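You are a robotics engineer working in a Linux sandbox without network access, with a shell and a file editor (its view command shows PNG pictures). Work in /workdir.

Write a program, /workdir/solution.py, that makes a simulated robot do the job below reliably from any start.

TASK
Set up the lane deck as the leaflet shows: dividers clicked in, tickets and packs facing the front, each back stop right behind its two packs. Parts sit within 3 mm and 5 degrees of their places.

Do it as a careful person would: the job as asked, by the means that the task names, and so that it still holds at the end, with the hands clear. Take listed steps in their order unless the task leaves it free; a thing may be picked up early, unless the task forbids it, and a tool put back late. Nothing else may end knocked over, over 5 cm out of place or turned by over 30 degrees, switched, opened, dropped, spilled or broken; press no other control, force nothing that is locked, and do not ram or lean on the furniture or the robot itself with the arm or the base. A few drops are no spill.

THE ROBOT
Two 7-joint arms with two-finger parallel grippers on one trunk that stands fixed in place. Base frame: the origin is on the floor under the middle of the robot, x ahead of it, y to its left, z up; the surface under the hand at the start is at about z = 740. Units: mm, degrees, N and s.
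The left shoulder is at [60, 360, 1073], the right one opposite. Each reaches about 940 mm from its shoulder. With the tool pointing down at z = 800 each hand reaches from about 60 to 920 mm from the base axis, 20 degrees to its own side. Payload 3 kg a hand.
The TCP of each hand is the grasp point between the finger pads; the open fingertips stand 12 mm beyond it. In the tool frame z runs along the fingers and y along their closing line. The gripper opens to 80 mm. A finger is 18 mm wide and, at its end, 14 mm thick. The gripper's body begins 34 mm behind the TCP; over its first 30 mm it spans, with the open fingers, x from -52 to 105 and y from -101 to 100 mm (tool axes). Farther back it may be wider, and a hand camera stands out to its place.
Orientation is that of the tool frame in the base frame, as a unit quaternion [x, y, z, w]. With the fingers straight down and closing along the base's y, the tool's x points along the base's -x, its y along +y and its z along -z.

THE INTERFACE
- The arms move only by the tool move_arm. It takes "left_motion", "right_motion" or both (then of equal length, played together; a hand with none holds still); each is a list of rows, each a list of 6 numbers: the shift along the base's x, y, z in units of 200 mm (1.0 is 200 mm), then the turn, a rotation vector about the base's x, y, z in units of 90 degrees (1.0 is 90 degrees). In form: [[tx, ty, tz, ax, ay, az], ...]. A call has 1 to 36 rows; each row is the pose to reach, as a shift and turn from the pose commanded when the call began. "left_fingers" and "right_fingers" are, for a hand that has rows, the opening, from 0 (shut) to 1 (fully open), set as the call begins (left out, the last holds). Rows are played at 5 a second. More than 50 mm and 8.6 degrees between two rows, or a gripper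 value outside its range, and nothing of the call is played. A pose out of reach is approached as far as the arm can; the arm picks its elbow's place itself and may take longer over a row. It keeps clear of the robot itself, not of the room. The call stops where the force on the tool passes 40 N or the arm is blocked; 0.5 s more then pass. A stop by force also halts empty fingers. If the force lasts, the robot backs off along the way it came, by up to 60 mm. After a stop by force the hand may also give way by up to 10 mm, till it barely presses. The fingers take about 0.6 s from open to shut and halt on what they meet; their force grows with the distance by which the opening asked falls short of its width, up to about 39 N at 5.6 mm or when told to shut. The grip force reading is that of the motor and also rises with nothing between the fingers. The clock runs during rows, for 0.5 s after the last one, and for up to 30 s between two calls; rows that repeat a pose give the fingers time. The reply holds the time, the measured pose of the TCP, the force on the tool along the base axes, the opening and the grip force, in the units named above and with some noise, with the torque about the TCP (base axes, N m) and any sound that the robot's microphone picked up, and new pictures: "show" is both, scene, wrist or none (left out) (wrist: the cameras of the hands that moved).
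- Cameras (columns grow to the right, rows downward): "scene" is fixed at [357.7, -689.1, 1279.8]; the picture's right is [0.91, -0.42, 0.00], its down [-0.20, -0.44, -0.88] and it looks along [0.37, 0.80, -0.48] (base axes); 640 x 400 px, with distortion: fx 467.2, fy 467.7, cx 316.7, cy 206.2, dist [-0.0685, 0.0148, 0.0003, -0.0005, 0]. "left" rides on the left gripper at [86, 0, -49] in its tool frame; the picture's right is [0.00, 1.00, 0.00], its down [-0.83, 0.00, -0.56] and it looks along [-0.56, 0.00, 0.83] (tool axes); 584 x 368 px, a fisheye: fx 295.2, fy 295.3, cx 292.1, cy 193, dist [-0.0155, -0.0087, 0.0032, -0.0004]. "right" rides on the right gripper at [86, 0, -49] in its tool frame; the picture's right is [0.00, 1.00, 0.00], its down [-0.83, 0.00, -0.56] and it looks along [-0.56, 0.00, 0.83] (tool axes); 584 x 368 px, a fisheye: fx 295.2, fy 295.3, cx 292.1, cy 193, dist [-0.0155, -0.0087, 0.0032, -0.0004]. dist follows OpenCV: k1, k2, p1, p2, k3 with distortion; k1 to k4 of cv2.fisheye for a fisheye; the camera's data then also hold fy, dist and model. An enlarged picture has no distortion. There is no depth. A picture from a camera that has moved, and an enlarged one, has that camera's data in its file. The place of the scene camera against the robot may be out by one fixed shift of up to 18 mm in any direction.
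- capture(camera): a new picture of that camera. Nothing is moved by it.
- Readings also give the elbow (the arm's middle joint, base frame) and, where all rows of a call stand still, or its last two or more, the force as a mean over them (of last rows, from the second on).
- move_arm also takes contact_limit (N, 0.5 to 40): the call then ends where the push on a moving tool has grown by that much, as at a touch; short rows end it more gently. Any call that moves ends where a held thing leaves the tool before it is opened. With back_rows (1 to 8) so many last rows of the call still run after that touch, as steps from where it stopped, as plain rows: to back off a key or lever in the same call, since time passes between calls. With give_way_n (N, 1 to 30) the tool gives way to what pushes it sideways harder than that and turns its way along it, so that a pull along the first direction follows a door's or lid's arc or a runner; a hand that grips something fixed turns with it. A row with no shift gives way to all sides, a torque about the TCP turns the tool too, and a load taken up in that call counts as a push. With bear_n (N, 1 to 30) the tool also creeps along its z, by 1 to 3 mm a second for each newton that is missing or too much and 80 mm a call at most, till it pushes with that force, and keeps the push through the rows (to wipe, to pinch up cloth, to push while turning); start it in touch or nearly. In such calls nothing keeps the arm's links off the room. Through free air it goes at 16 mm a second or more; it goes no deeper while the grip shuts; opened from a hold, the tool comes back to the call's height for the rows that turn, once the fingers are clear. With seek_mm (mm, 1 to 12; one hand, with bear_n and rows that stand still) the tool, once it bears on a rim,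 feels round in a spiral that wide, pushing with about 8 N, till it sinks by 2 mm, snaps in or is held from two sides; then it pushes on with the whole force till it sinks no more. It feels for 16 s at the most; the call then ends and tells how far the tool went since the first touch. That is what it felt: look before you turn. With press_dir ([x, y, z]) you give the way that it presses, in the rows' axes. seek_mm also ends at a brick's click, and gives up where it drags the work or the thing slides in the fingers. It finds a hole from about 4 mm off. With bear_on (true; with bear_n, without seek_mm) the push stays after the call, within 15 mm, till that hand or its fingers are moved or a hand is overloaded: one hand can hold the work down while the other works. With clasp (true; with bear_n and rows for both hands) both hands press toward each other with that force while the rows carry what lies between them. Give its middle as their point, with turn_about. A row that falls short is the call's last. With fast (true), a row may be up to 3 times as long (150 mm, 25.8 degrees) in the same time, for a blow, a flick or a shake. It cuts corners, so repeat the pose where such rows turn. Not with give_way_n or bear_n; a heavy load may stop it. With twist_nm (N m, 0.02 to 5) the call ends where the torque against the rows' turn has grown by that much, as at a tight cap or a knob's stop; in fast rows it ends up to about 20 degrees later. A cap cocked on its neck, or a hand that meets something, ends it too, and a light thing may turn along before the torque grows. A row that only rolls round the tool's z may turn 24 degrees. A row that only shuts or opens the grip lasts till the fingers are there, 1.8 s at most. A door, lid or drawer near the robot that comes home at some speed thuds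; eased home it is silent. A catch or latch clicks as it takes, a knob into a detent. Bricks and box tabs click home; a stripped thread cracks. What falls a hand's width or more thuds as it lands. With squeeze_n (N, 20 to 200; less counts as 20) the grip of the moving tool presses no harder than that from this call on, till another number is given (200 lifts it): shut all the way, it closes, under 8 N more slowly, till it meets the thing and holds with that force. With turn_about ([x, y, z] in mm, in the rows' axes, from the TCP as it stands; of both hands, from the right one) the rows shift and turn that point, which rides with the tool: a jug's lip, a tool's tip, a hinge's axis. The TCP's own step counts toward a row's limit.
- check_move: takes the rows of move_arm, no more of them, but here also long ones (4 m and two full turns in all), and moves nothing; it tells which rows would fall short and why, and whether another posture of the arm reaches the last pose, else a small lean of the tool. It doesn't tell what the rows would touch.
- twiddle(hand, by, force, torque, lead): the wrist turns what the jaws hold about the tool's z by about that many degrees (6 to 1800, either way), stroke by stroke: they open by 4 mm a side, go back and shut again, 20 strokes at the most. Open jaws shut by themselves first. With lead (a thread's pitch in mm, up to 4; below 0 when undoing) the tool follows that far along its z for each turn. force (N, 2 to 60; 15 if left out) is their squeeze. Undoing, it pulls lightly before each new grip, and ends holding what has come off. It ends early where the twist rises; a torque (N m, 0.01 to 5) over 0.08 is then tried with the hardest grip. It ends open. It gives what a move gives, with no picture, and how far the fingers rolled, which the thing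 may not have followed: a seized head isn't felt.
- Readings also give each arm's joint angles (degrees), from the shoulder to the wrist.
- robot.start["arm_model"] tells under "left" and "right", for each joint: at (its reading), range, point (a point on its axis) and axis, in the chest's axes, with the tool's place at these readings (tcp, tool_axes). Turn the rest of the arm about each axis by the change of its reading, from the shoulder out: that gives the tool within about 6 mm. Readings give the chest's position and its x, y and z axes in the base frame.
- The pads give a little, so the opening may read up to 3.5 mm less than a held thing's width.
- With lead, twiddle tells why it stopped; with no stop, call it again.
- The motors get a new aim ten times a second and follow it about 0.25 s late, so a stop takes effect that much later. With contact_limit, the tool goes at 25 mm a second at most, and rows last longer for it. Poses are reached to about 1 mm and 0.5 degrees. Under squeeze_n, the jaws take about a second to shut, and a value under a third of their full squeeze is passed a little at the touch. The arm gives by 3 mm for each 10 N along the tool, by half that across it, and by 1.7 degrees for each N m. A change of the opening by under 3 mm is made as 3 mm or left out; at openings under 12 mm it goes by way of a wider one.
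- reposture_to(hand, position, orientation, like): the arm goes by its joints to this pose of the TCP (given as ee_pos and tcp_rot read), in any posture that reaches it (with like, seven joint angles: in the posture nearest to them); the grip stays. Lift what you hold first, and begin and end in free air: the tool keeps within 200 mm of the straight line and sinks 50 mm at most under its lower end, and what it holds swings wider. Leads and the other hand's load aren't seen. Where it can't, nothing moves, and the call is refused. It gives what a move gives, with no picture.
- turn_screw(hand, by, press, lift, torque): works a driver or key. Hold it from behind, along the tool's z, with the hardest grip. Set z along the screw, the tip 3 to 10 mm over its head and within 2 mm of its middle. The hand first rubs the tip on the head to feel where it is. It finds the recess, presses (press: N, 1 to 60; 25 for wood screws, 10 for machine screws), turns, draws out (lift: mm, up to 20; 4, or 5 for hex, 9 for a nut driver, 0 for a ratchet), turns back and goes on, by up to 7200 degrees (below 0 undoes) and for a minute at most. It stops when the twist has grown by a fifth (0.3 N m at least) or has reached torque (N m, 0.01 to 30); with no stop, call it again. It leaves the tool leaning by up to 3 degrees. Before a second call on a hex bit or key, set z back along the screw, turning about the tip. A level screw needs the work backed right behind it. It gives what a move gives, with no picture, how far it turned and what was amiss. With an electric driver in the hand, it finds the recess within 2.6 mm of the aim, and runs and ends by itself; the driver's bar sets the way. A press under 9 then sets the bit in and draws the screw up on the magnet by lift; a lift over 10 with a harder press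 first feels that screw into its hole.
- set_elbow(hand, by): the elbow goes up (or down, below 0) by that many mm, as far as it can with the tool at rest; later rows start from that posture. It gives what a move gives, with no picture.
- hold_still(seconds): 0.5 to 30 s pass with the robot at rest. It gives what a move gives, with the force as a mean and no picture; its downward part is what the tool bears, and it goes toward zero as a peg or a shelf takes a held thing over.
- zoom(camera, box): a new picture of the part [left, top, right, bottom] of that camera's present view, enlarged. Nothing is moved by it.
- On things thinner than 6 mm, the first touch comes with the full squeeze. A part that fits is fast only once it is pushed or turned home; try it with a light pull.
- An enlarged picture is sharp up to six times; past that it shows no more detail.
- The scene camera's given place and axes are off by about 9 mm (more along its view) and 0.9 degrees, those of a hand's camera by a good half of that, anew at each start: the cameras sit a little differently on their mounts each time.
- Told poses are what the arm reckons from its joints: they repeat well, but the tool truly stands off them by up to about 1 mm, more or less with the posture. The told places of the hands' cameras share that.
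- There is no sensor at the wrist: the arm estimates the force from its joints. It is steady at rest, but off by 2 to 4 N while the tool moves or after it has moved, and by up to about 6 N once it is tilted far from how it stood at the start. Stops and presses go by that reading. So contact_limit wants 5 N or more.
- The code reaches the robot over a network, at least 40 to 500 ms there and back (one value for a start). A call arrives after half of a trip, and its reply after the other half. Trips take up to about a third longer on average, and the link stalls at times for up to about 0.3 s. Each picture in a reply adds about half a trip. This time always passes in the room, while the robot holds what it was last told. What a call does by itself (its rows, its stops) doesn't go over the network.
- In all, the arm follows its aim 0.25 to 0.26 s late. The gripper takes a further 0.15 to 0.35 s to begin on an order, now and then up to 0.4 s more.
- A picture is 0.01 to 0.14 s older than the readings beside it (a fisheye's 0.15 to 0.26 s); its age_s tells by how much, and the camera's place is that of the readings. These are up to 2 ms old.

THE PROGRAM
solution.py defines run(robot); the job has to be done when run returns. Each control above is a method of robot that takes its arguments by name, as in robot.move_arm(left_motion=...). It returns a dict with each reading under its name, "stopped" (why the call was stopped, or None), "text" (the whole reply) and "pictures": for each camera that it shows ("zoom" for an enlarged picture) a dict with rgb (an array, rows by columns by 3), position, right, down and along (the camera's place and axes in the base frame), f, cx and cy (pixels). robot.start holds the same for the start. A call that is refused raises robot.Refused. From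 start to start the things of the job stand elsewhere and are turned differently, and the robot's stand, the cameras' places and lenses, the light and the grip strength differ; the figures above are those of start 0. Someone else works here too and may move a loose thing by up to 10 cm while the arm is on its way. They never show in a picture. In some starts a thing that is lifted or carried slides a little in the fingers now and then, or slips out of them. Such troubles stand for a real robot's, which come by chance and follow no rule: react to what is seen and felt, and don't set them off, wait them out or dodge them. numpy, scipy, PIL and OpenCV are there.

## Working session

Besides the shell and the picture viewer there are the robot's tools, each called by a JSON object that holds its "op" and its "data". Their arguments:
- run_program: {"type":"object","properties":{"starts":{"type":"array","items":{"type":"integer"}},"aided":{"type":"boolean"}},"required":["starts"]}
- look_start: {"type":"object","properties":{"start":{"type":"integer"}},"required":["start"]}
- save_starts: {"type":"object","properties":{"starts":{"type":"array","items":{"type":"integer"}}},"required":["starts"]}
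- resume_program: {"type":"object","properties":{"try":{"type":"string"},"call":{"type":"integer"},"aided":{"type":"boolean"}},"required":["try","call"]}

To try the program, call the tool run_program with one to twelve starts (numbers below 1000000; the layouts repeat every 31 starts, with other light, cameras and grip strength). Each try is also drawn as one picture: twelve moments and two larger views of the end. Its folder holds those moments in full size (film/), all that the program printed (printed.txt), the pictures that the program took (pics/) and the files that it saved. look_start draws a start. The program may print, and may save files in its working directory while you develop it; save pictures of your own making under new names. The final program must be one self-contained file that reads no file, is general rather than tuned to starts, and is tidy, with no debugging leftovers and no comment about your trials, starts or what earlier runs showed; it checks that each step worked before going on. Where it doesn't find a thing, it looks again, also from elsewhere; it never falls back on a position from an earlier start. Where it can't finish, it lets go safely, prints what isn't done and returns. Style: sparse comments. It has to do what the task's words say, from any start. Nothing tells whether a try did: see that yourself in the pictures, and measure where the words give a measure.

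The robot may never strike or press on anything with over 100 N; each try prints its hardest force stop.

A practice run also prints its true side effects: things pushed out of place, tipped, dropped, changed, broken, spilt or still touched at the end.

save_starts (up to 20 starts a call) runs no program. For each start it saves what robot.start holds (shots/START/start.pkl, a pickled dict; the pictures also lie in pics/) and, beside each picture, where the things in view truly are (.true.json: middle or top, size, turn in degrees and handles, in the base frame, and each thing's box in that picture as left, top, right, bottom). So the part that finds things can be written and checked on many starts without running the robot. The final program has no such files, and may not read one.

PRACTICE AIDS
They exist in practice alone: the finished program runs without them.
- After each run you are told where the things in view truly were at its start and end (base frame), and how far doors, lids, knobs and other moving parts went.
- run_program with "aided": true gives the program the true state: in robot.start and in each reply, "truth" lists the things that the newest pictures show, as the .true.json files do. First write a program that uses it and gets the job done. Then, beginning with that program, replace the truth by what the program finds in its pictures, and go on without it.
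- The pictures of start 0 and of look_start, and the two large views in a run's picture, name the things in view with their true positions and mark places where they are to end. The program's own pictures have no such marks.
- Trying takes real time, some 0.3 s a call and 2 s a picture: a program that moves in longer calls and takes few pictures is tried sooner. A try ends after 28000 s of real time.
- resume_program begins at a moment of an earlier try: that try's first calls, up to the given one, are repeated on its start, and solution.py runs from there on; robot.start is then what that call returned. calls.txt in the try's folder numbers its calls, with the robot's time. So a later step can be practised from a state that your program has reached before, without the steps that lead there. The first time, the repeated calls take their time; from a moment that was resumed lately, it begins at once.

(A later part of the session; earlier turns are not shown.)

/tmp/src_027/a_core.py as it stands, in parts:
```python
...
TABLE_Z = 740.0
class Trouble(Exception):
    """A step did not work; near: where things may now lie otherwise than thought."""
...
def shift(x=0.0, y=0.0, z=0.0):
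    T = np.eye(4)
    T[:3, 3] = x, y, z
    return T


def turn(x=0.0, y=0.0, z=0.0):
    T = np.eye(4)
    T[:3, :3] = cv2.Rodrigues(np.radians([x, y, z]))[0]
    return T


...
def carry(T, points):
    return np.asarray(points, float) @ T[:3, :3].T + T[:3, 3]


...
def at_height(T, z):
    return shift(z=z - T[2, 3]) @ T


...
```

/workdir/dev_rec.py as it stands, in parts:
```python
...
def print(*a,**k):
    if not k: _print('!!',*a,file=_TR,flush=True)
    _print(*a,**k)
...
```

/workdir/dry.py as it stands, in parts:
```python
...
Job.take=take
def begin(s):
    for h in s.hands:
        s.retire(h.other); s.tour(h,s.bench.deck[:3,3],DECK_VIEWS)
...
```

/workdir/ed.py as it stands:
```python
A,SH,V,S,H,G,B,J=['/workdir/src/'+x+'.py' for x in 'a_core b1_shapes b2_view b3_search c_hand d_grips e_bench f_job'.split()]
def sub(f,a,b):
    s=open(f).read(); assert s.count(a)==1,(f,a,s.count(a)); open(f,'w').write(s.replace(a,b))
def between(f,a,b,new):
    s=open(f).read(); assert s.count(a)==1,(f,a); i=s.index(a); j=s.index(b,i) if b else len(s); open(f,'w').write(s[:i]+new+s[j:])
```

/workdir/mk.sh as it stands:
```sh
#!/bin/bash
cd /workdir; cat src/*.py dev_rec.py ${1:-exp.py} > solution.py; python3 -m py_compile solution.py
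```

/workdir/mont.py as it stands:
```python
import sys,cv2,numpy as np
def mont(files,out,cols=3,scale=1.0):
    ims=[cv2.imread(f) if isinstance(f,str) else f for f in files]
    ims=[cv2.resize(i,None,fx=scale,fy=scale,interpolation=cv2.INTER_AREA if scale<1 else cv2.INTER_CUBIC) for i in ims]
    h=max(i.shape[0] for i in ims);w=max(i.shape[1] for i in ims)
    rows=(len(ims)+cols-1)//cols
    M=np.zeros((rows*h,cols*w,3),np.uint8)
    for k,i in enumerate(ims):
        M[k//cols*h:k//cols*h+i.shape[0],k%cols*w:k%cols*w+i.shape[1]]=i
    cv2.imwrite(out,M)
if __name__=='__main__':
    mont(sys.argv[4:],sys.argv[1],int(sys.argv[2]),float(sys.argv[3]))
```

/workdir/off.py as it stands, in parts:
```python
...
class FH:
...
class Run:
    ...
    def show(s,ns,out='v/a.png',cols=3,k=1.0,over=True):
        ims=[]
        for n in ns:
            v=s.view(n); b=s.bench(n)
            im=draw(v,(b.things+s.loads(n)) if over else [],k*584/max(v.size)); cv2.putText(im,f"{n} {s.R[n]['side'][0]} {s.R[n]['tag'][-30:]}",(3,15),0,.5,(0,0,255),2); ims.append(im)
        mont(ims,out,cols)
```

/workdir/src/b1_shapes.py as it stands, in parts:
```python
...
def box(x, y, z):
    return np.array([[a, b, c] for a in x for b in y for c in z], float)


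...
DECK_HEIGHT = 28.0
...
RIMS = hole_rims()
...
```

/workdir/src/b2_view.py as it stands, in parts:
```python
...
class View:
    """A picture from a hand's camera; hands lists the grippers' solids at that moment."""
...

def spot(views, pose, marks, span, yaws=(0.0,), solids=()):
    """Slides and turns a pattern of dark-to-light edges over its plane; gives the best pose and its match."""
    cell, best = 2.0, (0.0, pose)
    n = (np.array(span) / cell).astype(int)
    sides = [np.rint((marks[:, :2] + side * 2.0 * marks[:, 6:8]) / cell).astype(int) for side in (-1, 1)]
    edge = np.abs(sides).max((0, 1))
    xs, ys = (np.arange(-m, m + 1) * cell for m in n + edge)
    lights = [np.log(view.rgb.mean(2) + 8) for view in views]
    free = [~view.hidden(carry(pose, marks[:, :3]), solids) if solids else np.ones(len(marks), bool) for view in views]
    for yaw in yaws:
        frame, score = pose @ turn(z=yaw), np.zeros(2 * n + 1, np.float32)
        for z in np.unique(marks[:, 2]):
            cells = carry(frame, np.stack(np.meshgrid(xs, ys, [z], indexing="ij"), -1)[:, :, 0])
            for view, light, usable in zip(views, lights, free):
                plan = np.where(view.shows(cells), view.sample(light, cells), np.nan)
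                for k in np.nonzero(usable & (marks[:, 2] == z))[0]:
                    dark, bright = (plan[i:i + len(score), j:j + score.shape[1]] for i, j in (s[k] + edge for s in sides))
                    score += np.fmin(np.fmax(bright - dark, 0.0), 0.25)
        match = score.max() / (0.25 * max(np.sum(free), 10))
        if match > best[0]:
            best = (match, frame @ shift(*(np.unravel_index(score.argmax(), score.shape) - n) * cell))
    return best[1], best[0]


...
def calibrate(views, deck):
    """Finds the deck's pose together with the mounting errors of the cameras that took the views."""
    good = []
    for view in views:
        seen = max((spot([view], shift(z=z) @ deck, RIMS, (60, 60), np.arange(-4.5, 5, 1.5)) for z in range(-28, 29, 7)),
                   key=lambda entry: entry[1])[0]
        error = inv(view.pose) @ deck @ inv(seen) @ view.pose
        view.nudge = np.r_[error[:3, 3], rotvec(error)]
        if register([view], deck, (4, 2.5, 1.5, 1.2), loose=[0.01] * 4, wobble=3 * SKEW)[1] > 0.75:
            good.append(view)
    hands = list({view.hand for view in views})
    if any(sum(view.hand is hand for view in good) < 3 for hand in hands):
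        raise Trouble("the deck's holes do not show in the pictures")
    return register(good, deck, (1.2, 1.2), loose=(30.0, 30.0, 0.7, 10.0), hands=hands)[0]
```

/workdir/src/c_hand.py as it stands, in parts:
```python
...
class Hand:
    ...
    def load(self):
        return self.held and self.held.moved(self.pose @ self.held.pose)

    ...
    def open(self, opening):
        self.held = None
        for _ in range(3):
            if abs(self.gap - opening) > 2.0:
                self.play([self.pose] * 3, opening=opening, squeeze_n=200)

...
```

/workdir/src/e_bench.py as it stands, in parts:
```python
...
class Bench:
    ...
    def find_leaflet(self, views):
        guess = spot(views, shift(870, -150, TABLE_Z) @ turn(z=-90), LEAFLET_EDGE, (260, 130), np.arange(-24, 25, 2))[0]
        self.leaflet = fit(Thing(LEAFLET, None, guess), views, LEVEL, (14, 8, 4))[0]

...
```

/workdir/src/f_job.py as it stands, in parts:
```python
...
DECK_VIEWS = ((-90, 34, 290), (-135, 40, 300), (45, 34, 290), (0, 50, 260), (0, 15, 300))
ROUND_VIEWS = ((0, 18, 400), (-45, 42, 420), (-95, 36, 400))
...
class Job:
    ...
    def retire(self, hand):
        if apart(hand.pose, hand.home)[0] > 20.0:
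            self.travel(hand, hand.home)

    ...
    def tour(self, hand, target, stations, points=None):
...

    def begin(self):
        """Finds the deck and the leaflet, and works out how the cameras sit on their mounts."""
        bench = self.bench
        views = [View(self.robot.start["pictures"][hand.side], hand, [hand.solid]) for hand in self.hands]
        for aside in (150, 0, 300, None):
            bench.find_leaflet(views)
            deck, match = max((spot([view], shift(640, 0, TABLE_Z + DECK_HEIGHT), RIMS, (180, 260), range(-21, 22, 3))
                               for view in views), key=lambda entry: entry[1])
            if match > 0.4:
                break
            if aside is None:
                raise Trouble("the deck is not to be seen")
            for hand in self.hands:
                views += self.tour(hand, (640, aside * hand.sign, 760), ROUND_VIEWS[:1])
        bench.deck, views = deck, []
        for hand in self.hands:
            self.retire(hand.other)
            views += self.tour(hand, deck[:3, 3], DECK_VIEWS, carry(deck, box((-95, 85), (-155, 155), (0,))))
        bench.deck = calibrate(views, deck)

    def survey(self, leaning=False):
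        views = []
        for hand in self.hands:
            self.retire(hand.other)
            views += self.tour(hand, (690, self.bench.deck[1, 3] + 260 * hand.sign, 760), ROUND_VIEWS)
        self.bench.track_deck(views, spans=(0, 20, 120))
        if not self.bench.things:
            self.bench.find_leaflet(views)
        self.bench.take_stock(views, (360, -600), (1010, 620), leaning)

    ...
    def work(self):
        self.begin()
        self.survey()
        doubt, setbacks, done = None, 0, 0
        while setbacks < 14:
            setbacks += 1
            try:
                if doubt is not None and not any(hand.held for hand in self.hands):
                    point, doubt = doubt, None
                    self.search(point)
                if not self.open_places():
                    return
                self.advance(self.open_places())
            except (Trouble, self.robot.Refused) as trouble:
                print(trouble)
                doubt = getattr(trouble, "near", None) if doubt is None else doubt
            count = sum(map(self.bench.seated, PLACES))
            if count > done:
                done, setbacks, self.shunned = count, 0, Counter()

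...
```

```bash
cd /workdir && cat > e1.py <<'EOF'
from ed import *
sub(V,'''        seen = max((spot([view], shift(z=z) @ deck, RIMS, (60, 60), np.arange(-4.5, 5, 1.5)) for z in range(-28, 29, 7)),
                   key=lambda entry: entry[1])[0]
''','''        seen = spot([view], deck, RIMS, (60, 60), np.arange(-4.5, 5, 1.5), rises=range(-28, 29, 7))[0]
''')
sub(V,"def spot(views, pose, marks, span, yaws=(0.0,), solids=()):","def spot(views, pose, marks, span, yaws, solids=(), rises=(0.0,)):")
sub(V,'''    for yaw in yaws:
        frame, score = pose @ turn(z=yaw), np.zeros(2 * n + 1, np.float32)
''','''    for yaw, rise in product(yaws, rises):
        plane, score = pose @ shift(z=rise) @ turn(z=yaw), np.zeros(2 * n + 1, np.float32)
''')
sub(V,"cells = carry(frame, np.stack","cells = carry(plane, np.stack")
sub(V,"best = (match, frame @ shift(","best = (match, plane @ shift(")
between(J,'    def begin(self):','    def survey(','''    def begin(self, attempt):
        """Finds the deck and the leaflet, and works out how the cameras sit on their mounts."""
        bench, views = self.bench, []
        for hand in self.hands:
            if attempt == 0:
                views.append(View(self.robot.start["pictures"][hand.side], hand, [hand.solid]))
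            else:
                self.retire(hand.other)
                views += self.tour(hand, (640, 150 * (attempt % 3) * hand.sign, 760), ROUND_VIEWS[:2])
        bench.find_leaflet(views)
        level = shift(640, 0, TABLE_Z + DECK_HEIGHT)
        deck, match = max((spot([view], level, RIMS, (180, 260), range(-21, 22, 3), rises=(-12, 0, 12))
                           for view in views), key=lambda entry: entry[1], default=(level, 0.0))
        if match < 0.4:
            raise Trouble("the deck is not to be seen")
        bench.deck, views = at_height(deck, level[2, 3]), []
        for hand in self.hands:
            self.retire(hand.other)
            views += self.tour(hand, bench.deck[:3, 3], DECK_VIEWS,
                               carry(bench.deck, box((-95, 85), (-155, 155), (0,))))
        bench.deck = calibrate(views, bench.deck)
        self.survey()

''')
between(J,'''        self.begin()
        self.survey()
''','                if doubt is not None','''        doubt, setbacks, done = None, 0, 0
        while setbacks < 14:
            setbacks += 1
            try:
                if not self.bench.things:
                    self.begin(setbacks - 1)
''')
EOF
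python3 e1.py; sed -n '/def work/,/def finish/p' src/f_job.py; sed -i 's/^def begin(s):/def begin(s,a):/' dry.py
cat > t36.py <<'EOF'
from off import *
for s in range(0,31,2):
    st=pickle.load(open(f'shots/{s}/start.pkl','rb')); t0=time.time()
    o=[spot([View(st['pictures'][h],FH())], shift(640,0,768), RIMS, (180, 260), range(-21, 22, 3), rises=(-12, 0, 12)) for h in ('left','right')]
    print(s,[(d[:3,3].tolist(),round(float(m),2)) for d,m in o if m>0.3 and not d.__setitem__(slice(None),d.round())],f'{time.time()-t0:.0f}s')
EOF
python3 t36.py
```

```text
    def work(self):
        doubt, setbacks, done = None, 0, 0
        while setbacks < 14:
            setbacks += 1
            try:
                if not self.bench.things:
                    self.begin(setbacks - 1)
                if doubt is not None and not any(hand.held for hand in self.hands):
                    point, doubt = doubt, None
                    self.search(point)
                if not self.open_places():
                    return
                self.advance(self.open_places())
            except (Trouble, self.robot.Refused) as trouble:
                print(trouble)
                doubt = getattr(trouble, "near", None) if doubt is None else doubt
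            count = sum(map(self.bench.seated, PLACES))
            if count > done:
                done, setbacks, self.shunned = count, 0, Counter()

    def finish(self):
0 [([626.0, 52.0, 768.0], 0.97), ([616.0, 58.0, 768.0], 0.96)] 4s
2 [([614.0, 8.0, 780.0], 0.89), ([628.0, 6.0, 768.0], 0.92)] 4s
4 [([620.0, 10.0, 768.0], 0.95), ([618.0, 10.0, 768.0], 0.89)] 4s
6 [([620.0, 10.0, 768.0], 0.92), ([608.0, 16.0, 768.0], 0.97)] 4s
8 [([630.0, 10.0, 756.0], 0.97), ([626.0, 14.0, 756.0], 1.0)] 4s
10 [([668.0, -46.0, 756.0], 0.88), ([676.0, -46.0, 768.0], 0.99)] 4s
12 [([622.0, 0.0, 768.0], 0.98), ([622.0, 16.0, 756.0], 0.97)] 4s
14 [([626.0, 6.0, 756.0], 0.97), ([622.0, 12.0, 768.0], 0.77)] 4s
16 [([622.0, 108.0, 768.0], 0.99), ([622.0, 104.0, 768.0], 1.0)] 4s
18 [([620.0, 12.0, 768.0], 0.92), ([624.0, 10.0, 756.0], 1.0)] 4s
20 [([624.0, 60.0, 768.0], 0.99), ([624.0, 58.0, 768.0], 0.96)] 4s
22 [([628.0, -46.0, 768.0], 0.82), ([624.0, -42.0, 768.0], 0.97)] 4s
24 [([626.0, 8.0, 768.0], 1.0), ([626.0, 8.0, 768.0], 0.99)] 4s
26 [([622.0, 52.0, 756.0], 0.85), ([622.0, 58.0, 768.0], 0.99)] 4s
28 [([630.0, 8.0, 768.0], 0.82), ([622.0, 16.0, 768.0], 1.0)] 4s
30 [([674.0, 2.0, 768.0], 0.82), ([670.0, 8.0, 768.0], 0.99)] 4s
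```

```bash
cd /workdir && ./mk.sh exp_drop.py
```

```text
(no output)
```

{"op": "run_program", "data": {"starts": [42,44,48,50,52,58], "aided": true}}

```text
start 42: the program ran to its end; ended at 2048 s after 929 calls; force stops 0; side effects: none; picture: runs/029_start42/film.png
truly, at the start (base frame, mm): aloe price fence middle [821.0, 280.0, 766.0], turned -97.0 degrees; back stop middle [768.0, 176.0, 788.0], turned -97.0 degrees; aloe mini wipes pack middle [541.0, -234.0, 768.0], turned -104.0 degrees; aloe mini wipes pack middle [745.0, -416.0, 768.0], turned -86.0 degrees; peach price fence middle [861.0, 275.0, 766.0], turned -97.0 degrees; back stop middle [808.0, 171.0, 788.0], turned -97.0 degrees; peach mini wipes pack middle [648.0, -284.0, 768.0], turned -77.0 degrees; peach mini wipes pack middle [578.0, -367.0, 768.0], turned -105.0 degrees; violet price fence middle [781.0, 285.0, 766.0], turned -97.0 degrees; back stop middle [847.0, 166.0, 788.0], turned -97.0 degrees; violet mini wipes pack middle [726.0, -204.0, 768.0], turned -79.0 degrees; violet mini wipes pack middle [663.0, -388.0, 768.0], turned -90.0 degrees; lane divider middle [555.0, 150.0, 766.0], turned -80.0 degrees; lane divider middle [646.0, 212.0, 766.0], turned -98.0 degrees; lane divider middle [610.0, 256.0, 766.0], turned -88.0 degrees; lane divider middle [595.0, 308.0, 766.0], turned -72.0 degrees
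truly, at the end (base frame, mm): aloe price fence middle [556.0, 40.0, 778.0], turned -90.0 degrees; back stop middle [623.0, -40.0, 800.0], turned -90.0 degrees; aloe mini wipes pack middle [578.0, 40.0, 796.0], turned -90.0 degrees; aloe mini wipes pack middle [604.0, 39.0, 796.0], turned -90.0 degrees; peach price fence middle [556.0, -40.0, 778.0], turned -90.0 degrees; back stop middle [623.0, 40.0, 800.0], turned 90.0 degrees; peach mini wipes pack middle [605.0, -39.0, 796.0], turned -89.0 degrees; peach mini wipes pack middle [577.0, -40.0, 796.0], turned -89.0 degrees; violet price fence middle [555.0, -120.0, 778.0], turned -90.0 degrees; back stop middle [624.0, -120.0, 800.0], turned 89.0 degrees; violet mini wipes pack middle [607.0, -119.0, 796.0], turned -90.0 degrees; violet mini wipes pack middle [576.0, -120.0, 796.0], turned -89.0 degrees; lane divider middle [624.0, -160.0, 784.0], turned -90.0 degrees; lane divider middle [624.0, 0.0, 784.0], turned -90.0 degrees; lane divider middle [624.0, 80.0, 784.0], turned -90.0 degrees; lane divider middle [624.0, -80.0, 784.0], turned -90.0 degrees
the divider slipped out of the right hand
the orange price fence slipped out of the left hand
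the orange price fence first had to be drawn clear
the violet pack slipped out of the right hand
the right hand missed the violet pack
the green pack slipped out of the right hand
the green pack first had to be drawn clear
the back stop slipped out of the left hand
the back stop first had to be drawn clear
the back stop slipped out of the left hand
the back stop is not where it was
the back stop slipped out of the right hand
The lane deck is set up.
real 2516 sim 2048.2 looks 243

start 44: the program ran to its end; ended at 1703 s after 788 calls; force stops 1, the hardest at 40 N; side effects: none; picture: runs/029_start44/film.png
truly, at the start (base frame, mm): aloe price fence middle [823.0, 284.0, 766.0], turned -79.0 degrees; back stop middle [803.0, 169.0, 788.0], turned -79.0 degrees; aloe mini wipes pack middle [579.0, -234.0, 768.0], turned -106.0 degrees; aloe mini wipes pack middle [706.0, -322.0, 768.0], turned -89.0 degrees; peach price fence middle [862.0, 292.0, 766.0], turned -79.0 degrees; back stop middle [843.0, 176.0, 788.0], turned -79.0 degrees; peach mini wipes pack middle [660.0, -203.0, 768.0], turned -123.0 degrees; peach mini wipes pack middle [511.0, -348.0, 768.0], turned -67.0 degrees; violet price fence middle [783.0, 277.0, 766.0], turned -79.0 degrees; back stop middle [882.0, 183.0, 788.0], turned -79.0 degrees; violet mini wipes pack middle [726.0, -215.0, 768.0], turned -97.0 degrees; violet mini wipes pack middle [588.0, -367.0, 768.0], turned -90.0 degrees; lane divider middle [610.0, 206.0, 745.0], turned -94.0 degrees; lane divider middle [606.0, 272.0, 766.0], turned -92.0 degrees; lane divider middle [569.0, 310.0, 766.0], turned -84.0 degrees; lane divider middle [529.0, 390.0, 766.0], turned -86.0 degrees
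truly, at the end (base frame, mm): aloe price fence middle [556.0, 90.0, 778.0], turned -90.0 degrees; back stop middle [761.0, 173.0, 788.0], turned -79.0 degrees; aloe mini wipes pack middle [578.0, 90.0, 796.0], turned -90.0 degrees; aloe mini wipes pack middle [605.0, 90.0, 796.0], turned -90.0 degrees; peach price fence middle [556.0, 11.0, 778.0], turned -90.0 degrees; back stop middle [798.0, 180.0, 788.0], turned -79.0 degrees; peach mini wipes pack middle [577.0, 10.0, 796.0], turned -90.0 degrees; peach mini wipes pack middle [515.0, -249.0, 768.0], turned -74.0 degrees; violet price fence middle [556.0, -70.0, 778.0], turned -90.0 degrees; back stop middle [840.0, 188.0, 788.0], turned -79.0 degrees; violet mini wipes pack middle [578.0, -71.0, 796.0], turned -90.0 degrees; violet mini wipes pack middle [737.0, -198.0, 753.0], turned 16.0 degrees; lane divider middle [624.0, -110.0, 784.0], turned -90.0 degrees; lane divider middle [624.0, 50.0, 784.0], turned -90.0 degrees; lane divider middle [624.0, 130.0, 784.0], turned -90.0 degrees; lane divider middle [624.0, -30.0, 784.0], turned -90.0 degrees
the divider slipped out of the left hand
the violet price fence slipped out of the left hand
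the orange pack slipped out of the right hand
the orange pack first had to be drawn clear
the right hand missed the orange pack
the orange pack first had to be drawn clear
the right hand missed the orange pack
the left hand missed the orange pack
the orange pack first had to be drawn clear
the right hand missed the orange pack
the orange pack first had to be drawn clear
the violet pack slipped out of the right hand
the orange pack slipped out of the right hand
the orange pack does not show well in the hand
the orange pack does not show well in the hand
the orange pack does not show well in the hand
the orange pack does not show well in the hand
the orange pack does not show well in the hand
the orange pack does not show well in the hand
the orange pack does not show well in the hand
the orange pack does not show well in the hand
the orange pack does not show well in the hand
the orange pack does not show well in the hand
the orange pack does not show well in the hand
the orange pack does not show well in the hand
Not in place: violet pack, orange pack, back stop, back stop, back stop
real 2070 sim 1703.0 looks 225

start 48: the program ran to its end; ended at 2329 s after 951 calls; force stops 0; side effects: none; picture: runs/029_start48/film.png
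truly, at the start (base frame, mm): aloe price fence middle [822.0, 299.0, 766.0], turned -76.0 degrees; back stop middle [810.0, 183.0, 788.0], turned -76.0 degrees; aloe mini wipes pack middle [499.0, -181.0, 768.0], turned -123.0 degrees; aloe mini wipes pack middle [763.0, -428.0, 768.0], turned -81.0 degrees; peach price fence middle [861.0, 309.0, 766.0], turned -76.0 degrees; back stop middle [848.0, 192.0, 788.0], turned -76.0 degrees; peach mini wipes pack middle [729.0, -233.0, 768.0], turned -100.0 degrees; peach mini wipes pack middle [586.0, -369.0, 768.0], turned -48.0 degrees; violet price fence middle [783.0, 290.0, 766.0], turned -76.0 degrees; back stop middle [887.0, 202.0, 788.0], turned -76.0 degrees; violet mini wipes pack middle [784.0, -255.0, 768.0], turned -92.0 degrees; violet mini wipes pack middle [581.0, -250.0, 768.0], turned -84.0 degrees; lane divider middle [733.0, 126.0, 766.0], turned -91.0 degrees; lane divider middle [629.0, 203.0, 766.0], turned -86.0 degrees; lane divider middle [600.0, 259.0, 766.0], turned -93.0 degrees; lane divider middle [628.0, 345.0, 766.0], turned -100.0 degrees
truly, at the end (base frame, mm): aloe price fence middle [606.0, 40.0, 778.0], turned -90.0 degrees; back stop middle [674.0, -39.0, 800.0], turned -90.0 degrees; aloe mini wipes pack middle [655.0, 40.0, 796.0], turned -91.0 degrees; aloe mini wipes pack middle [627.0, 39.0, 796.0], turned -90.0 degrees; peach price fence middle [606.0, -40.0, 778.0], turned -90.0 degrees; back stop middle [673.0, 40.0, 800.0], turned 90.0 degrees; peach mini wipes pack middle [656.0, -40.0, 796.0], turned -90.0 degrees; peach mini wipes pack middle [628.0, -39.0, 796.0], turned -90.0 degrees; violet price fence middle [606.0, -120.0, 778.0], turned -90.0 degrees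; back stop middle [673.0, -120.0, 800.0], turned -90.0 degrees; violet mini wipes pack middle [656.0, -120.0, 796.0], turned -90.0 degrees; violet mini wipes pack middle [628.0, -120.0, 796.0], turned -90.0 degrees; lane divider middle [674.0, 80.0, 784.0], turned -90.0 degrees; lane divider middle [674.0, 0.0, 784.0], turned -90.0 degrees; lane divider middle [674.0, -80.0, 784.0], turned -90.0 degrees; lane divider middle [674.0, -160.0, 784.0], turned -90.0 degrees
the divider slipped out of the left hand
the orange price fence slipped out of the left hand
the orange price fence first had to be drawn clear
the green pack slipped out of the right hand
the green pack is not where it was
the green pack is not where it was
the green pack is not where it was
the violet pack slipped out of the right hand
the green pack slipped out of the left hand
the green pack does not go into its place
the back stop slipped out of the left hand
the back stop slipped out of the right hand
the back stop first had to be drawn clear
The lane deck is set up.
real 2694 sim 2328.6 looks 255

start 50: the program ran to its end; ended at 1896 s after 782 calls; force stops 0; side effects: none; picture: runs/029_start50/film.png
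truly, at the start (base frame, mm): aloe price fence middle [831.0, 354.0, 766.0], turned -88.0 degrees; back stop middle [795.0, 243.0, 788.0], turned -88.0 degrees; aloe mini wipes pack middle [595.0, -203.0, 768.0], turned 165.0 degrees; aloe mini wipes pack middle [723.0, -313.0, 768.0], turned 45.0 degrees; peach price fence middle [871.0, 355.0, 766.0], turned -88.0 degrees; back stop middle [835.0, 244.0, 788.0], turned -88.0 degrees; peach mini wipes pack middle [690.0, -220.0, 768.0], turned -86.0 degrees; peach mini wipes pack middle [469.0, -284.0, 768.0], turned -66.0 degrees; violet price fence middle [791.0, 353.0, 766.0], turned -88.0 degrees; back stop middle [875.0, 245.0, 788.0], turned -88.0 degrees; violet mini wipes pack middle [738.0, -201.0, 768.0], turned -90.0 degrees; violet mini wipes pack middle [631.0, -322.0, 768.0], turned -97.0 degrees; lane divider middle [610.0, 217.0, 766.0], turned -84.0 degrees; lane divider middle [587.0, 257.0, 766.0], turned -95.0 degrees; lane divider middle [632.0, 304.0, 766.0], turned -93.0 degrees; lane divider middle [607.0, 388.0, 766.0], turned -113.0 degrees
truly, at the end (base frame, mm): aloe price fence middle [556.0, 90.0, 778.0], turned -90.0 degrees; back stop middle [397.0, 362.0, 742.0], turned -90.0 degrees; aloe mini wipes pack middle [578.0, 91.0, 796.0], turned -90.0 degrees; aloe mini wipes pack middle [606.0, 91.0, 796.0], turned -90.0 degrees; peach price fence middle [555.0, 10.0, 778.0], turned -90.0 degrees; back stop middle [624.0, 4.0, 803.0], turned -90.0 degrees; peach mini wipes pack middle [605.0, 10.0, 796.0], turned -90.0 degrees; peach mini wipes pack middle [577.0, 11.0, 796.0], turned -90.0 degrees; violet price fence middle [556.0, -70.0, 778.0], turned -90.0 degrees; back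 stop middle [626.0, -70.0, 800.0], turned -90.0 degrees; violet mini wipes pack middle [579.0, -71.0, 796.0], turned -90.0 degrees; violet mini wipes pack middle [605.0, -70.0, 796.0], turned -90.0 degrees; lane divider middle [624.0, 50.0, 784.0], turned -90.0 degrees; lane divider middle [624.0, 130.0, 784.0], turned -90.0 degrees; lane divider middle [624.0, -30.0, 784.0], turned -90.0 degrees; lane divider middle [624.0, -110.0, 784.0], turned -90.0 degrees
the divider is not where it was
the divider slipped out of the left hand
the violet pack slipped out of the right hand
the green pack is not where it was
the right hand missed the violet pack
the right hand missed the violet pack
the green pack slipped out of the right hand
the back stop slipped out of the left hand
the back stop is not where it was
the back stop does not show in its place
the left hand did not get there
the left hand did not get there
the left hand did not get there
the left hand did not get there
the left hand did not get there
the left hand did not get there
the left hand did not get there
the left hand did not get there
the left hand did not get there
the left hand did not get there
Not in place: back stop, back stop
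real 2191 sim 1895.5 looks 211

start 52: the program ran to its end; ended at 1584 s after 746 calls; force stops 0; side effects: none; picture: runs/029_start52/film.png
truly, at the start (base frame, mm): aloe price fence middle [760.0, 285.0, 766.0], turned -89.0 degrees; back stop middle [723.0, 174.0, 788.0], turned -89.0 degrees; aloe mini wipes pack middle [522.0, -236.0, 768.0], turned -80.0 degrees; aloe mini wipes pack middle [755.0, -387.0, 768.0], turned -94.0 degrees; peach price fence middle [800.0, 286.0, 766.0], turned -89.0 degrees; back stop middle [763.0, 175.0, 788.0], turned -89.0 degrees; peach mini wipes pack middle [672.0, -278.0, 768.0], turned 112.0 degrees; peach mini wipes pack middle [453.0, -301.0, 768.0], turned -67.0 degrees; violet price fence middle [720.0, 284.0, 766.0], turned -89.0 degrees; back stop middle [803.0, 176.0, 788.0], turned -89.0 degrees; violet mini wipes pack middle [729.0, -240.0, 768.0], turned -87.0 degrees; violet mini wipes pack middle [696.0, -389.0, 768.0], turned -91.0 degrees; lane divider middle [611.0, 169.0, 766.0], turned -92.0 degrees; lane divider middle [602.0, 212.0, 766.0], turned -98.0 degrees; lane divider middle [609.0, 253.0, 766.0], turned -89.0 degrees; lane divider middle [537.0, 336.0, 745.0], turned -54.0 degrees
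truly, at the end (base frame, mm): aloe price fence middle [556.0, 39.0, 778.0], turned -90.0 degrees; back stop middle [727.0, 174.0, 788.0], turned -88.0 degrees; aloe mini wipes pack middle [522.0, -236.0, 768.0], turned -80.0 degrees; aloe mini wipes pack middle [755.0, -387.0, 768.0], turned -94.0 degrees; peach price fence middle [644.0, 197.0, 760.0], turned -89.0 degrees; back stop middle [767.0, 175.0, 788.0], turned -88.0 degrees; peach mini wipes pack middle [672.0, -278.0, 768.0], turned 112.0 degrees; peach mini wipes pack middle [453.0, -301.0, 768.0], turned -67.0 degrees; violet price fence middle [555.0, -120.0, 778.0], turned -91.0 degrees; back stop middle [807.0, 176.0, 788.0], turned -88.0 degrees; violet mini wipes pack middle [729.0, -240.0, 768.0], turned -87.0 degrees; violet mini wipes pack middle [696.0, -389.0, 768.0], turned -91.0 degrees; lane divider middle [624.0, 80.0, 784.0], turned -90.0 degrees; lane divider middle [624.0, 0.0, 784.0], turned -90.0 degrees; lane divider middle [624.0, -80.0, 784.0], turned -90.0 degrees; lane divider middle [623.0, -160.0, 784.0], turned -90.0 degrees
the divider slipped out of the right hand
the orange price fence slipped out of the left hand
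the orange price fence is not to be found
the orange price fence is not to be found
the orange price fence is not to be found
the orange price fence is not to be found
the orange price fence is not to be found
the orange price fence is not to be found
the orange price fence is not to be found
the orange price fence is not to be found
the orange price fence is not to be found
the orange price fence is not to be found
the orange price fence is not to be found
the orange price fence is not to be found
the orange price fence is not to be found
the orange price fence is not to be found
Not in place: orange price fence, violet pack, orange pack, green pack, violet pack, orange pack, green pack, back stop, back stop, back stop
real 1647 sim 1584.0 looks 233

start 58: the program ran to its end; ended at 979 s after 448 calls; force stops 1, the hardest at 40 N; side effects: none; picture: runs/029_start58/film.png
truly, at the start (base frame, mm): aloe price fence middle [834.0, 288.0, 766.0], turned -115.0 degrees; back stop middle [751.0, 205.0, 788.0], turned -115.0 degrees; aloe mini wipes pack middle [584.0, -212.0, 768.0], turned -117.0 degrees; aloe mini wipes pack middle [749.0, -316.0, 768.0], turned -97.0 degrees; peach price fence middle [870.0, 271.0, 766.0], turned -115.0 degrees; back stop middle [787.0, 188.0, 788.0], turned -115.0 degrees; peach mini wipes pack middle [678.0, -180.0, 768.0], turned -94.0 degrees; peach mini wipes pack middle [532.0, -346.0, 768.0], turned -116.0 degrees; violet price fence middle [798.0, 305.0, 766.0], turned -115.0 degrees; back stop middle [824.0, 171.0, 788.0], turned -115.0 degrees; violet mini wipes pack middle [748.0, -221.0, 768.0], turned -81.0 degrees; violet mini wipes pack middle [679.0, -347.0, 768.0], turned -56.0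 degrees; lane divider middle [577.0, 188.0, 766.0], turned -71.0 degrees; lane divider middle [633.0, 260.0, 766.0], turned -101.0 degrees; lane divider middle [610.0, 310.0, 766.0], turned -90.0 degrees; lane divider middle [600.0, 385.0, 766.0], turned -64.0 degrees
truly, at the end (base frame, mm): aloe price fence middle [610.0, 80.0, 770.0], turned -175.0 degrees; back stop middle [729.0, 210.0, 788.0], turned -118.0 degrees; aloe mini wipes pack middle [584.0, -212.0, 768.0], turned -117.0 degrees; aloe mini wipes pack middle [749.0, -316.0, 768.0], turned -97.0 degrees; peach price fence middle [852.0, 270.0, 766.0], turned -118.0 degrees; back stop middle [765.0, 192.0, 788.0], turned -117.0 degrees; peach mini wipes pack middle [678.0, -180.0, 768.0], turned -94.0 degrees; peach mini wipes pack middle [532.0, -346.0, 768.0], turned -116.0 degrees; violet price fence middle [555.0, -70.0, 778.0], turned -89.0 degrees; back stop middle [803.0, 172.0, 788.0], turned -118.0 degrees; violet mini wipes pack middle [748.0, -221.0, 768.0], turned -81.0 degrees; violet mini wipes pack middle [679.0, -347.0, 768.0], turned -56.0 degrees; lane divider middle [623.0, 130.0, 784.0], turned -90.0 degrees; lane divider middle [624.0, -110.0, 784.0], turned -90.0 degrees; lane divider middle [624.0, -30.0, 784.0], turned -90.0 degrees; lane divider middle [623.0, 50.0, 784.0], turned -90.0 degrees
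the divider slipped out of the left hand
the green price fence slipped out of the left hand
the green price fence first had to be drawn clear
the right hand missed the green price fence
the green price fence first had to be drawn clear
the green price fence first had to be drawn clear
the right hand missed the green price fence
the green price fence does not show well in the hand
the green price fence does not show well in the hand
the green price fence does not show well in the hand
the green price fence does not show well in the hand
the green price fence does not show well in the hand
the green price fence does not show well in the hand
the green price fence does not show well in the hand
the green price fence does not show well in the hand
Not in place: orange price fence, green price fence, violet pack, orange pack, green pack, violet pack, orange pack, green pack, back stop, back stop, back stop
real 1079 sim 979.0 looks 122
```

```bash
cd /workdir && f=runs/029_start58/trace.txt; n=$(grep -n "DROP <green price" $f | cut -d: -f1); sed -n "$n,\$p" $f | grep -v "pack \[\|back stop \[\|^ *deck \|elbow" | cut -c1-190 | head -70
```

```text
  DROP <green price fence [590.9 127.8 858.9] h-95 u1.00>
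!! the green price fence slipped out of the left hand
search [555.3  91.1 855.1] t=552
  take_stock views[67, 68, 69, 70, 71] [365.3 -98.9] [745.3 281.1] t=574
      confirm green price fence views[67, 68, 69, 70, 71] False [0. 0. 0. 0. 0. 0.] 0.04 ERR [-50.5  14.6   7.1] y83.9 tilt90
    <orange price fence [851.8 273.9 766. ] h-115 u1.00>
    <green price fence [605.1  77.9 769.1] h-175 u0.00>
    rack <rack [794.8 249.5 748. ] h-118 u1.00> missing [] seated 5
pick <green price fence [605.1  77.9 769.1] h-175 u0.00> <green price fence [-68.  80.  10.] h-90 u1.00> t=574
      confirm green price fence views[72] True [-0.2  0.  -0.5 -0.  -0.5  0. ] 0.83 ERR [ 0.4  1.5 -0.9] y-0.0 tilt90
  ~ right stopped in row 21 (right hand): the force on the tool changed by as mu  short 5.7 F [0.7, 1.1, 1.8] gap 0.0
  ~ right   short 2.5 F [0.3, 0.0, 0.5] gap 0.0
!! the green price fence first had to be drawn clear
search [585.4  78.5 769.1] t=608
  take_stock views[73, 74, 75, 76, 77] [ 395.4 -111.5] [775.4 268.5] t=635
      confirm green price fence views[73, 75, 77, 74, 76] False [0. 0. 0. 0. 0. 0.] 0.29 ERR [-12.4   3.2  -0.9] y4.1 tilt90
      confirm green price fence views[73, 74, 75, 76, 77] False [0. 0. 0. 0. 0. 0.] 0.0 ERR [-43.3  16.3   7.1] y88.0 tilt90
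    <orange price fence [851.8 273.9 766. ] h-115 u1.00>
    <green price fence [597.6  76.4 769.1] h-178 u0.00>
    rack <rack [794.8 249.4 748. ] h-118 u1.00> missing [] seated 5
pick <green price fence [597.6  76.4 769.1] h-178 u0.00> <green price fence [-68.  80.  10.] h-90 u1.00> t=635
      confirm green price fence views[78] True [ 0.  -0.  -0.8  0.  -0.2 -0. ] 0.89 ERR [-0.4  2.3 -0.9] y0.2 tilt90
  grasp right <green price fence [597.6  77.3 769.1] h-178 u0.00> grip(w72 at[ 0.  0. 28.] in[0. 1. 0.])  t=646
      confirm green price fence views[79] True [-0.5 -0.   3.  -0.  -0.1  0. ] 0.99 ERR [ 0.3 -0.7 -0.9] y0.3 tilt90
      confirm green price fence views[79, 78] True [ 0.4  0.  -3.   0.   0.1 -0. ] 0.69 ERR [-0.3  2.2 -0.9] y0.2 tilt90
!! the right hand missed the green price fence
search [597.7  77.2 769.1] t=673
  take_stock views[80, 81, 82, 83, 84] [ 407.7 -112.8] [787.7 267.2] t=701
    <orange price fence [851.8 273.9 766. ] h-115 u1.00>
    <green price fence [602.5  76.8 769.1] h-179 u0.00>
    rack <rack [794.8 249.4 748. ] h-118 u1.00> missing [] seated 5
pick <green price fence [602.5  76.8 769.1] h-179 u0.00> <green price fence [-68.  80.  10.] h-90 u1.00> t=701
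      confirm green price fence views[85] True [-0.5  0.  -0.3 -0.  -0.4  0. ] 0.71 ERR [ 0.1  1.2 -0.9] y-0.1 tilt90
  ~ right stopped in row 21 (right hand): the force on the tool changed by as mu  short 5.9 F [1.0, 0.2, 0.6] gap 0.0
  ~ right   short 2.8 F [0.9, -0.7, -0.8] gap 0.0
!! the green price fence first had to be drawn clear
search [553.1  77.1 769.1] t=734
  take_stock views[86, 87, 88, 89, 90] [ 363.1 -112.9] [743.1 267.1] t=761
      confirm green price fence views[86, 88, 90, 89, 87] False [0. 0. 0. 0. 0. 0.] 0.14 ERR [-44.2   1.   -0.9] y1.0 tilt90
      confirm green price fence views[86, 87, 88, 89, 90] False [0. 0. 0. 0. 0. 0.] 0.04 ERR [-42.8  15.2   7.1] y-89.9 tilt90
    <orange price fence [851.8 273.9 766. ] h-115 u1.00>
    <green price fence [596.8  77.3 769.1] h-180 u0.00>
    rack <rack [794.8 249.4 748. ] h-118 u1.00> missing [] seated 5
pick <green price fence [596.8  77.3 769.1] h-180 u0.00> <green price fence [-68.  80.  10.] h-90 u1.00> t=761
      confirm green price fence views[91] True [-1.2  0.   0.7 -0.   0.1 -0. ] 0.77 ERR [ 1.   0.6 -0.9] y0.4 tilt90
  ~ right stopped in row 20 (right hand): the force on the tool changed by as mu  short 5.6 F [2.0, 1.7, 2.3] gap 0.0
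  ~ right   short 2.9 F [5.7, -3.9, 5.8] gap 0.0
  ~ right   short 2.5 F [0.4, 0.1, 0.0] gap 0.0
!! the green price fence first had to be drawn clear
search [554.6 101.5 769.1] t=795
  take_stock views[92, 93, 94, 95, 96] [364.6 -88.5] [744.6 291.5] t=822
      confirm green price fence views[94, 92, 95, 96, 93] False [0. 0. 0. 0. 0. 0.] 0.11 ERR [-42.4  21.5  -0.9] y0.4 tilt90
      confirm green price fence views[92, 93, 94, 95, 96] False [0. 0. 0. 0. 0. 0.] 0.05 ERR [-42.8  11.3   7.1] y-89.9 tilt90
    <orange price fence [851.8 273.9 766. ] h-115 u1.00>
    <green price fence [596.5  80.  769.3] h-180 u-0.05>
    rack <rack [794.8 249.5 748. ] h-118 u1.00> missing [] seated 5
pick <green price fence [596.5  80.  769.3] h-180 u-0.05> <green price fence [-68.  80.  10.] h-90 u1.00> t=822
      confirm green price fence views[97] True [ 0.3  0.  -0.9  0.   0.   0. ] 0.73 ERR [-0.8  0.9 -0.7] y0.4 tilt90
  grasp right <green price fence [596.2  80.9 769.3] h-180 u-0.05> grip(w72 at[ 0.  0. 12.] in[0. 1. 0.])  t=829
      confirm green price fence views[98] True [-1.1 -0.1  2.6  0.   0.5  0. ] 1.0 ERR [ 0.1 -1.7 -0.7] y-0.1 tilt90
      confirm green price fence views[98, 97] True [ 0.5  0.1 -2.5 -0.  -0.5 -0. ] 0.57 ERR [-0.2  0.9 -0.7] y0.4 tilt90
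!! the right hand missed the green price fence
search [596.8  80.9 769.3] t=854
  take_stock views[99, 100, 101, 102, 103] [ 406.8 -109.1] [786.8 270.9] t=880
      confirm green price fence views[101, 102, 99, 100, 103] False [0. 0. 0. 0. 0. 0.] 0.31 ERR [-13.5  -0.1  -0.7] y0.5 tilt90
      confirm green price fence views[99, 100, 101, 102, 103] False [0. 0. 0. 0. 0. 0.] 0.0 ERR [-56.1  10.2   7.1] y-89.8 tilt90
    <orange price fence [851.8 273.9 766. ] h-115 u1.00>
    <green price fence [608.9  81.1 769.4] h-180 u-0.09>
    rack <rack [794.7 249.6 748. ] h-118 u1.00> missing [] seated 5
pick <green price fence [608.9  81.1 769.4] h-180 u-0.09> <green price fence [-68.  80.  10.] h-90 u1.00> t=880
```

```bash
cd /workdir && f=runs/029_start58/trace.txt; tail -42 $f | grep -v "pack \[\|back stop \[\|^ *deck \|elbow" | cut -c1-170 | head -14; python3 -c "
from off import *
r=Run('029_start58'); r.show([72,79,98,len(r.R)-16,len(r.R)-15,len(r.R)-1],cols=3)
print(len(r.R))
"
```

```text
  take_stock views[99, 100, 101, 102, 103] [ 406.8 -109.1] [786.8 270.9] t=880
      confirm green price fence views[101, 102, 99, 100, 103] False [0. 0. 0. 0. 0. 0.] 0.31 ERR [-13.5  -0.1  -0.7] y0.5 tilt90
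      confirm green price fence views[99, 100, 101, 102, 103] False [0. 0. 0. 0. 0. 0.] 0.0 ERR [-56.1  10.2   7.1] y-89.8 tilt90
    <orange price fence [851.8 273.9 766. ] h-115 u1.00>
    <green price fence [608.9  81.1 769.4] h-180 u-0.09>
    rack <rack [794.7 249.6 748. ] h-118 u1.00> missing [] seated 5
pick <green price fence [608.9  81.1 769.4] h-180 u-0.09> <green price fence [-68.  80.  10.] h-90 u1.00> t=880
      confirm green price fence views[104] True [ 0.5  0.1 -1.4 -0.  -0.5 -0. ] 0.65 ERR [-1.4  1.5 -0.6] y0.8 tilt90
  grasp left <green price fence [608.6  82.5 769.4] h-179 u-0.09> grip(w72 at[ 0.  0. 12.] in[0.  1.  0.3])  t=880
      confirm green price fence views[105] True [-0.9 -0.2  2.1  0.   0.2  0. ] 0.65 ERR [-0.6 -0.6 -0.6] y0.6 tilt90
      confirm green price fence views[105, 104] True [ 0.3  0.2 -2.1 -0.  -0.1 -0. ] 0.59 ERR [-0.8  1.5 -0.6] y0.7 tilt90
    ~ left stopped in row 1 (left hand): the force on the tool passed its limit a  short 1.8 F [1.2, -3.3, 3.5] gap 70.2
hand_over left grip(w4 at[ 0.  0. 31.] in[ 0.  0. -1.]) t=903
!! the green price fence does not show well in the hand
122
```

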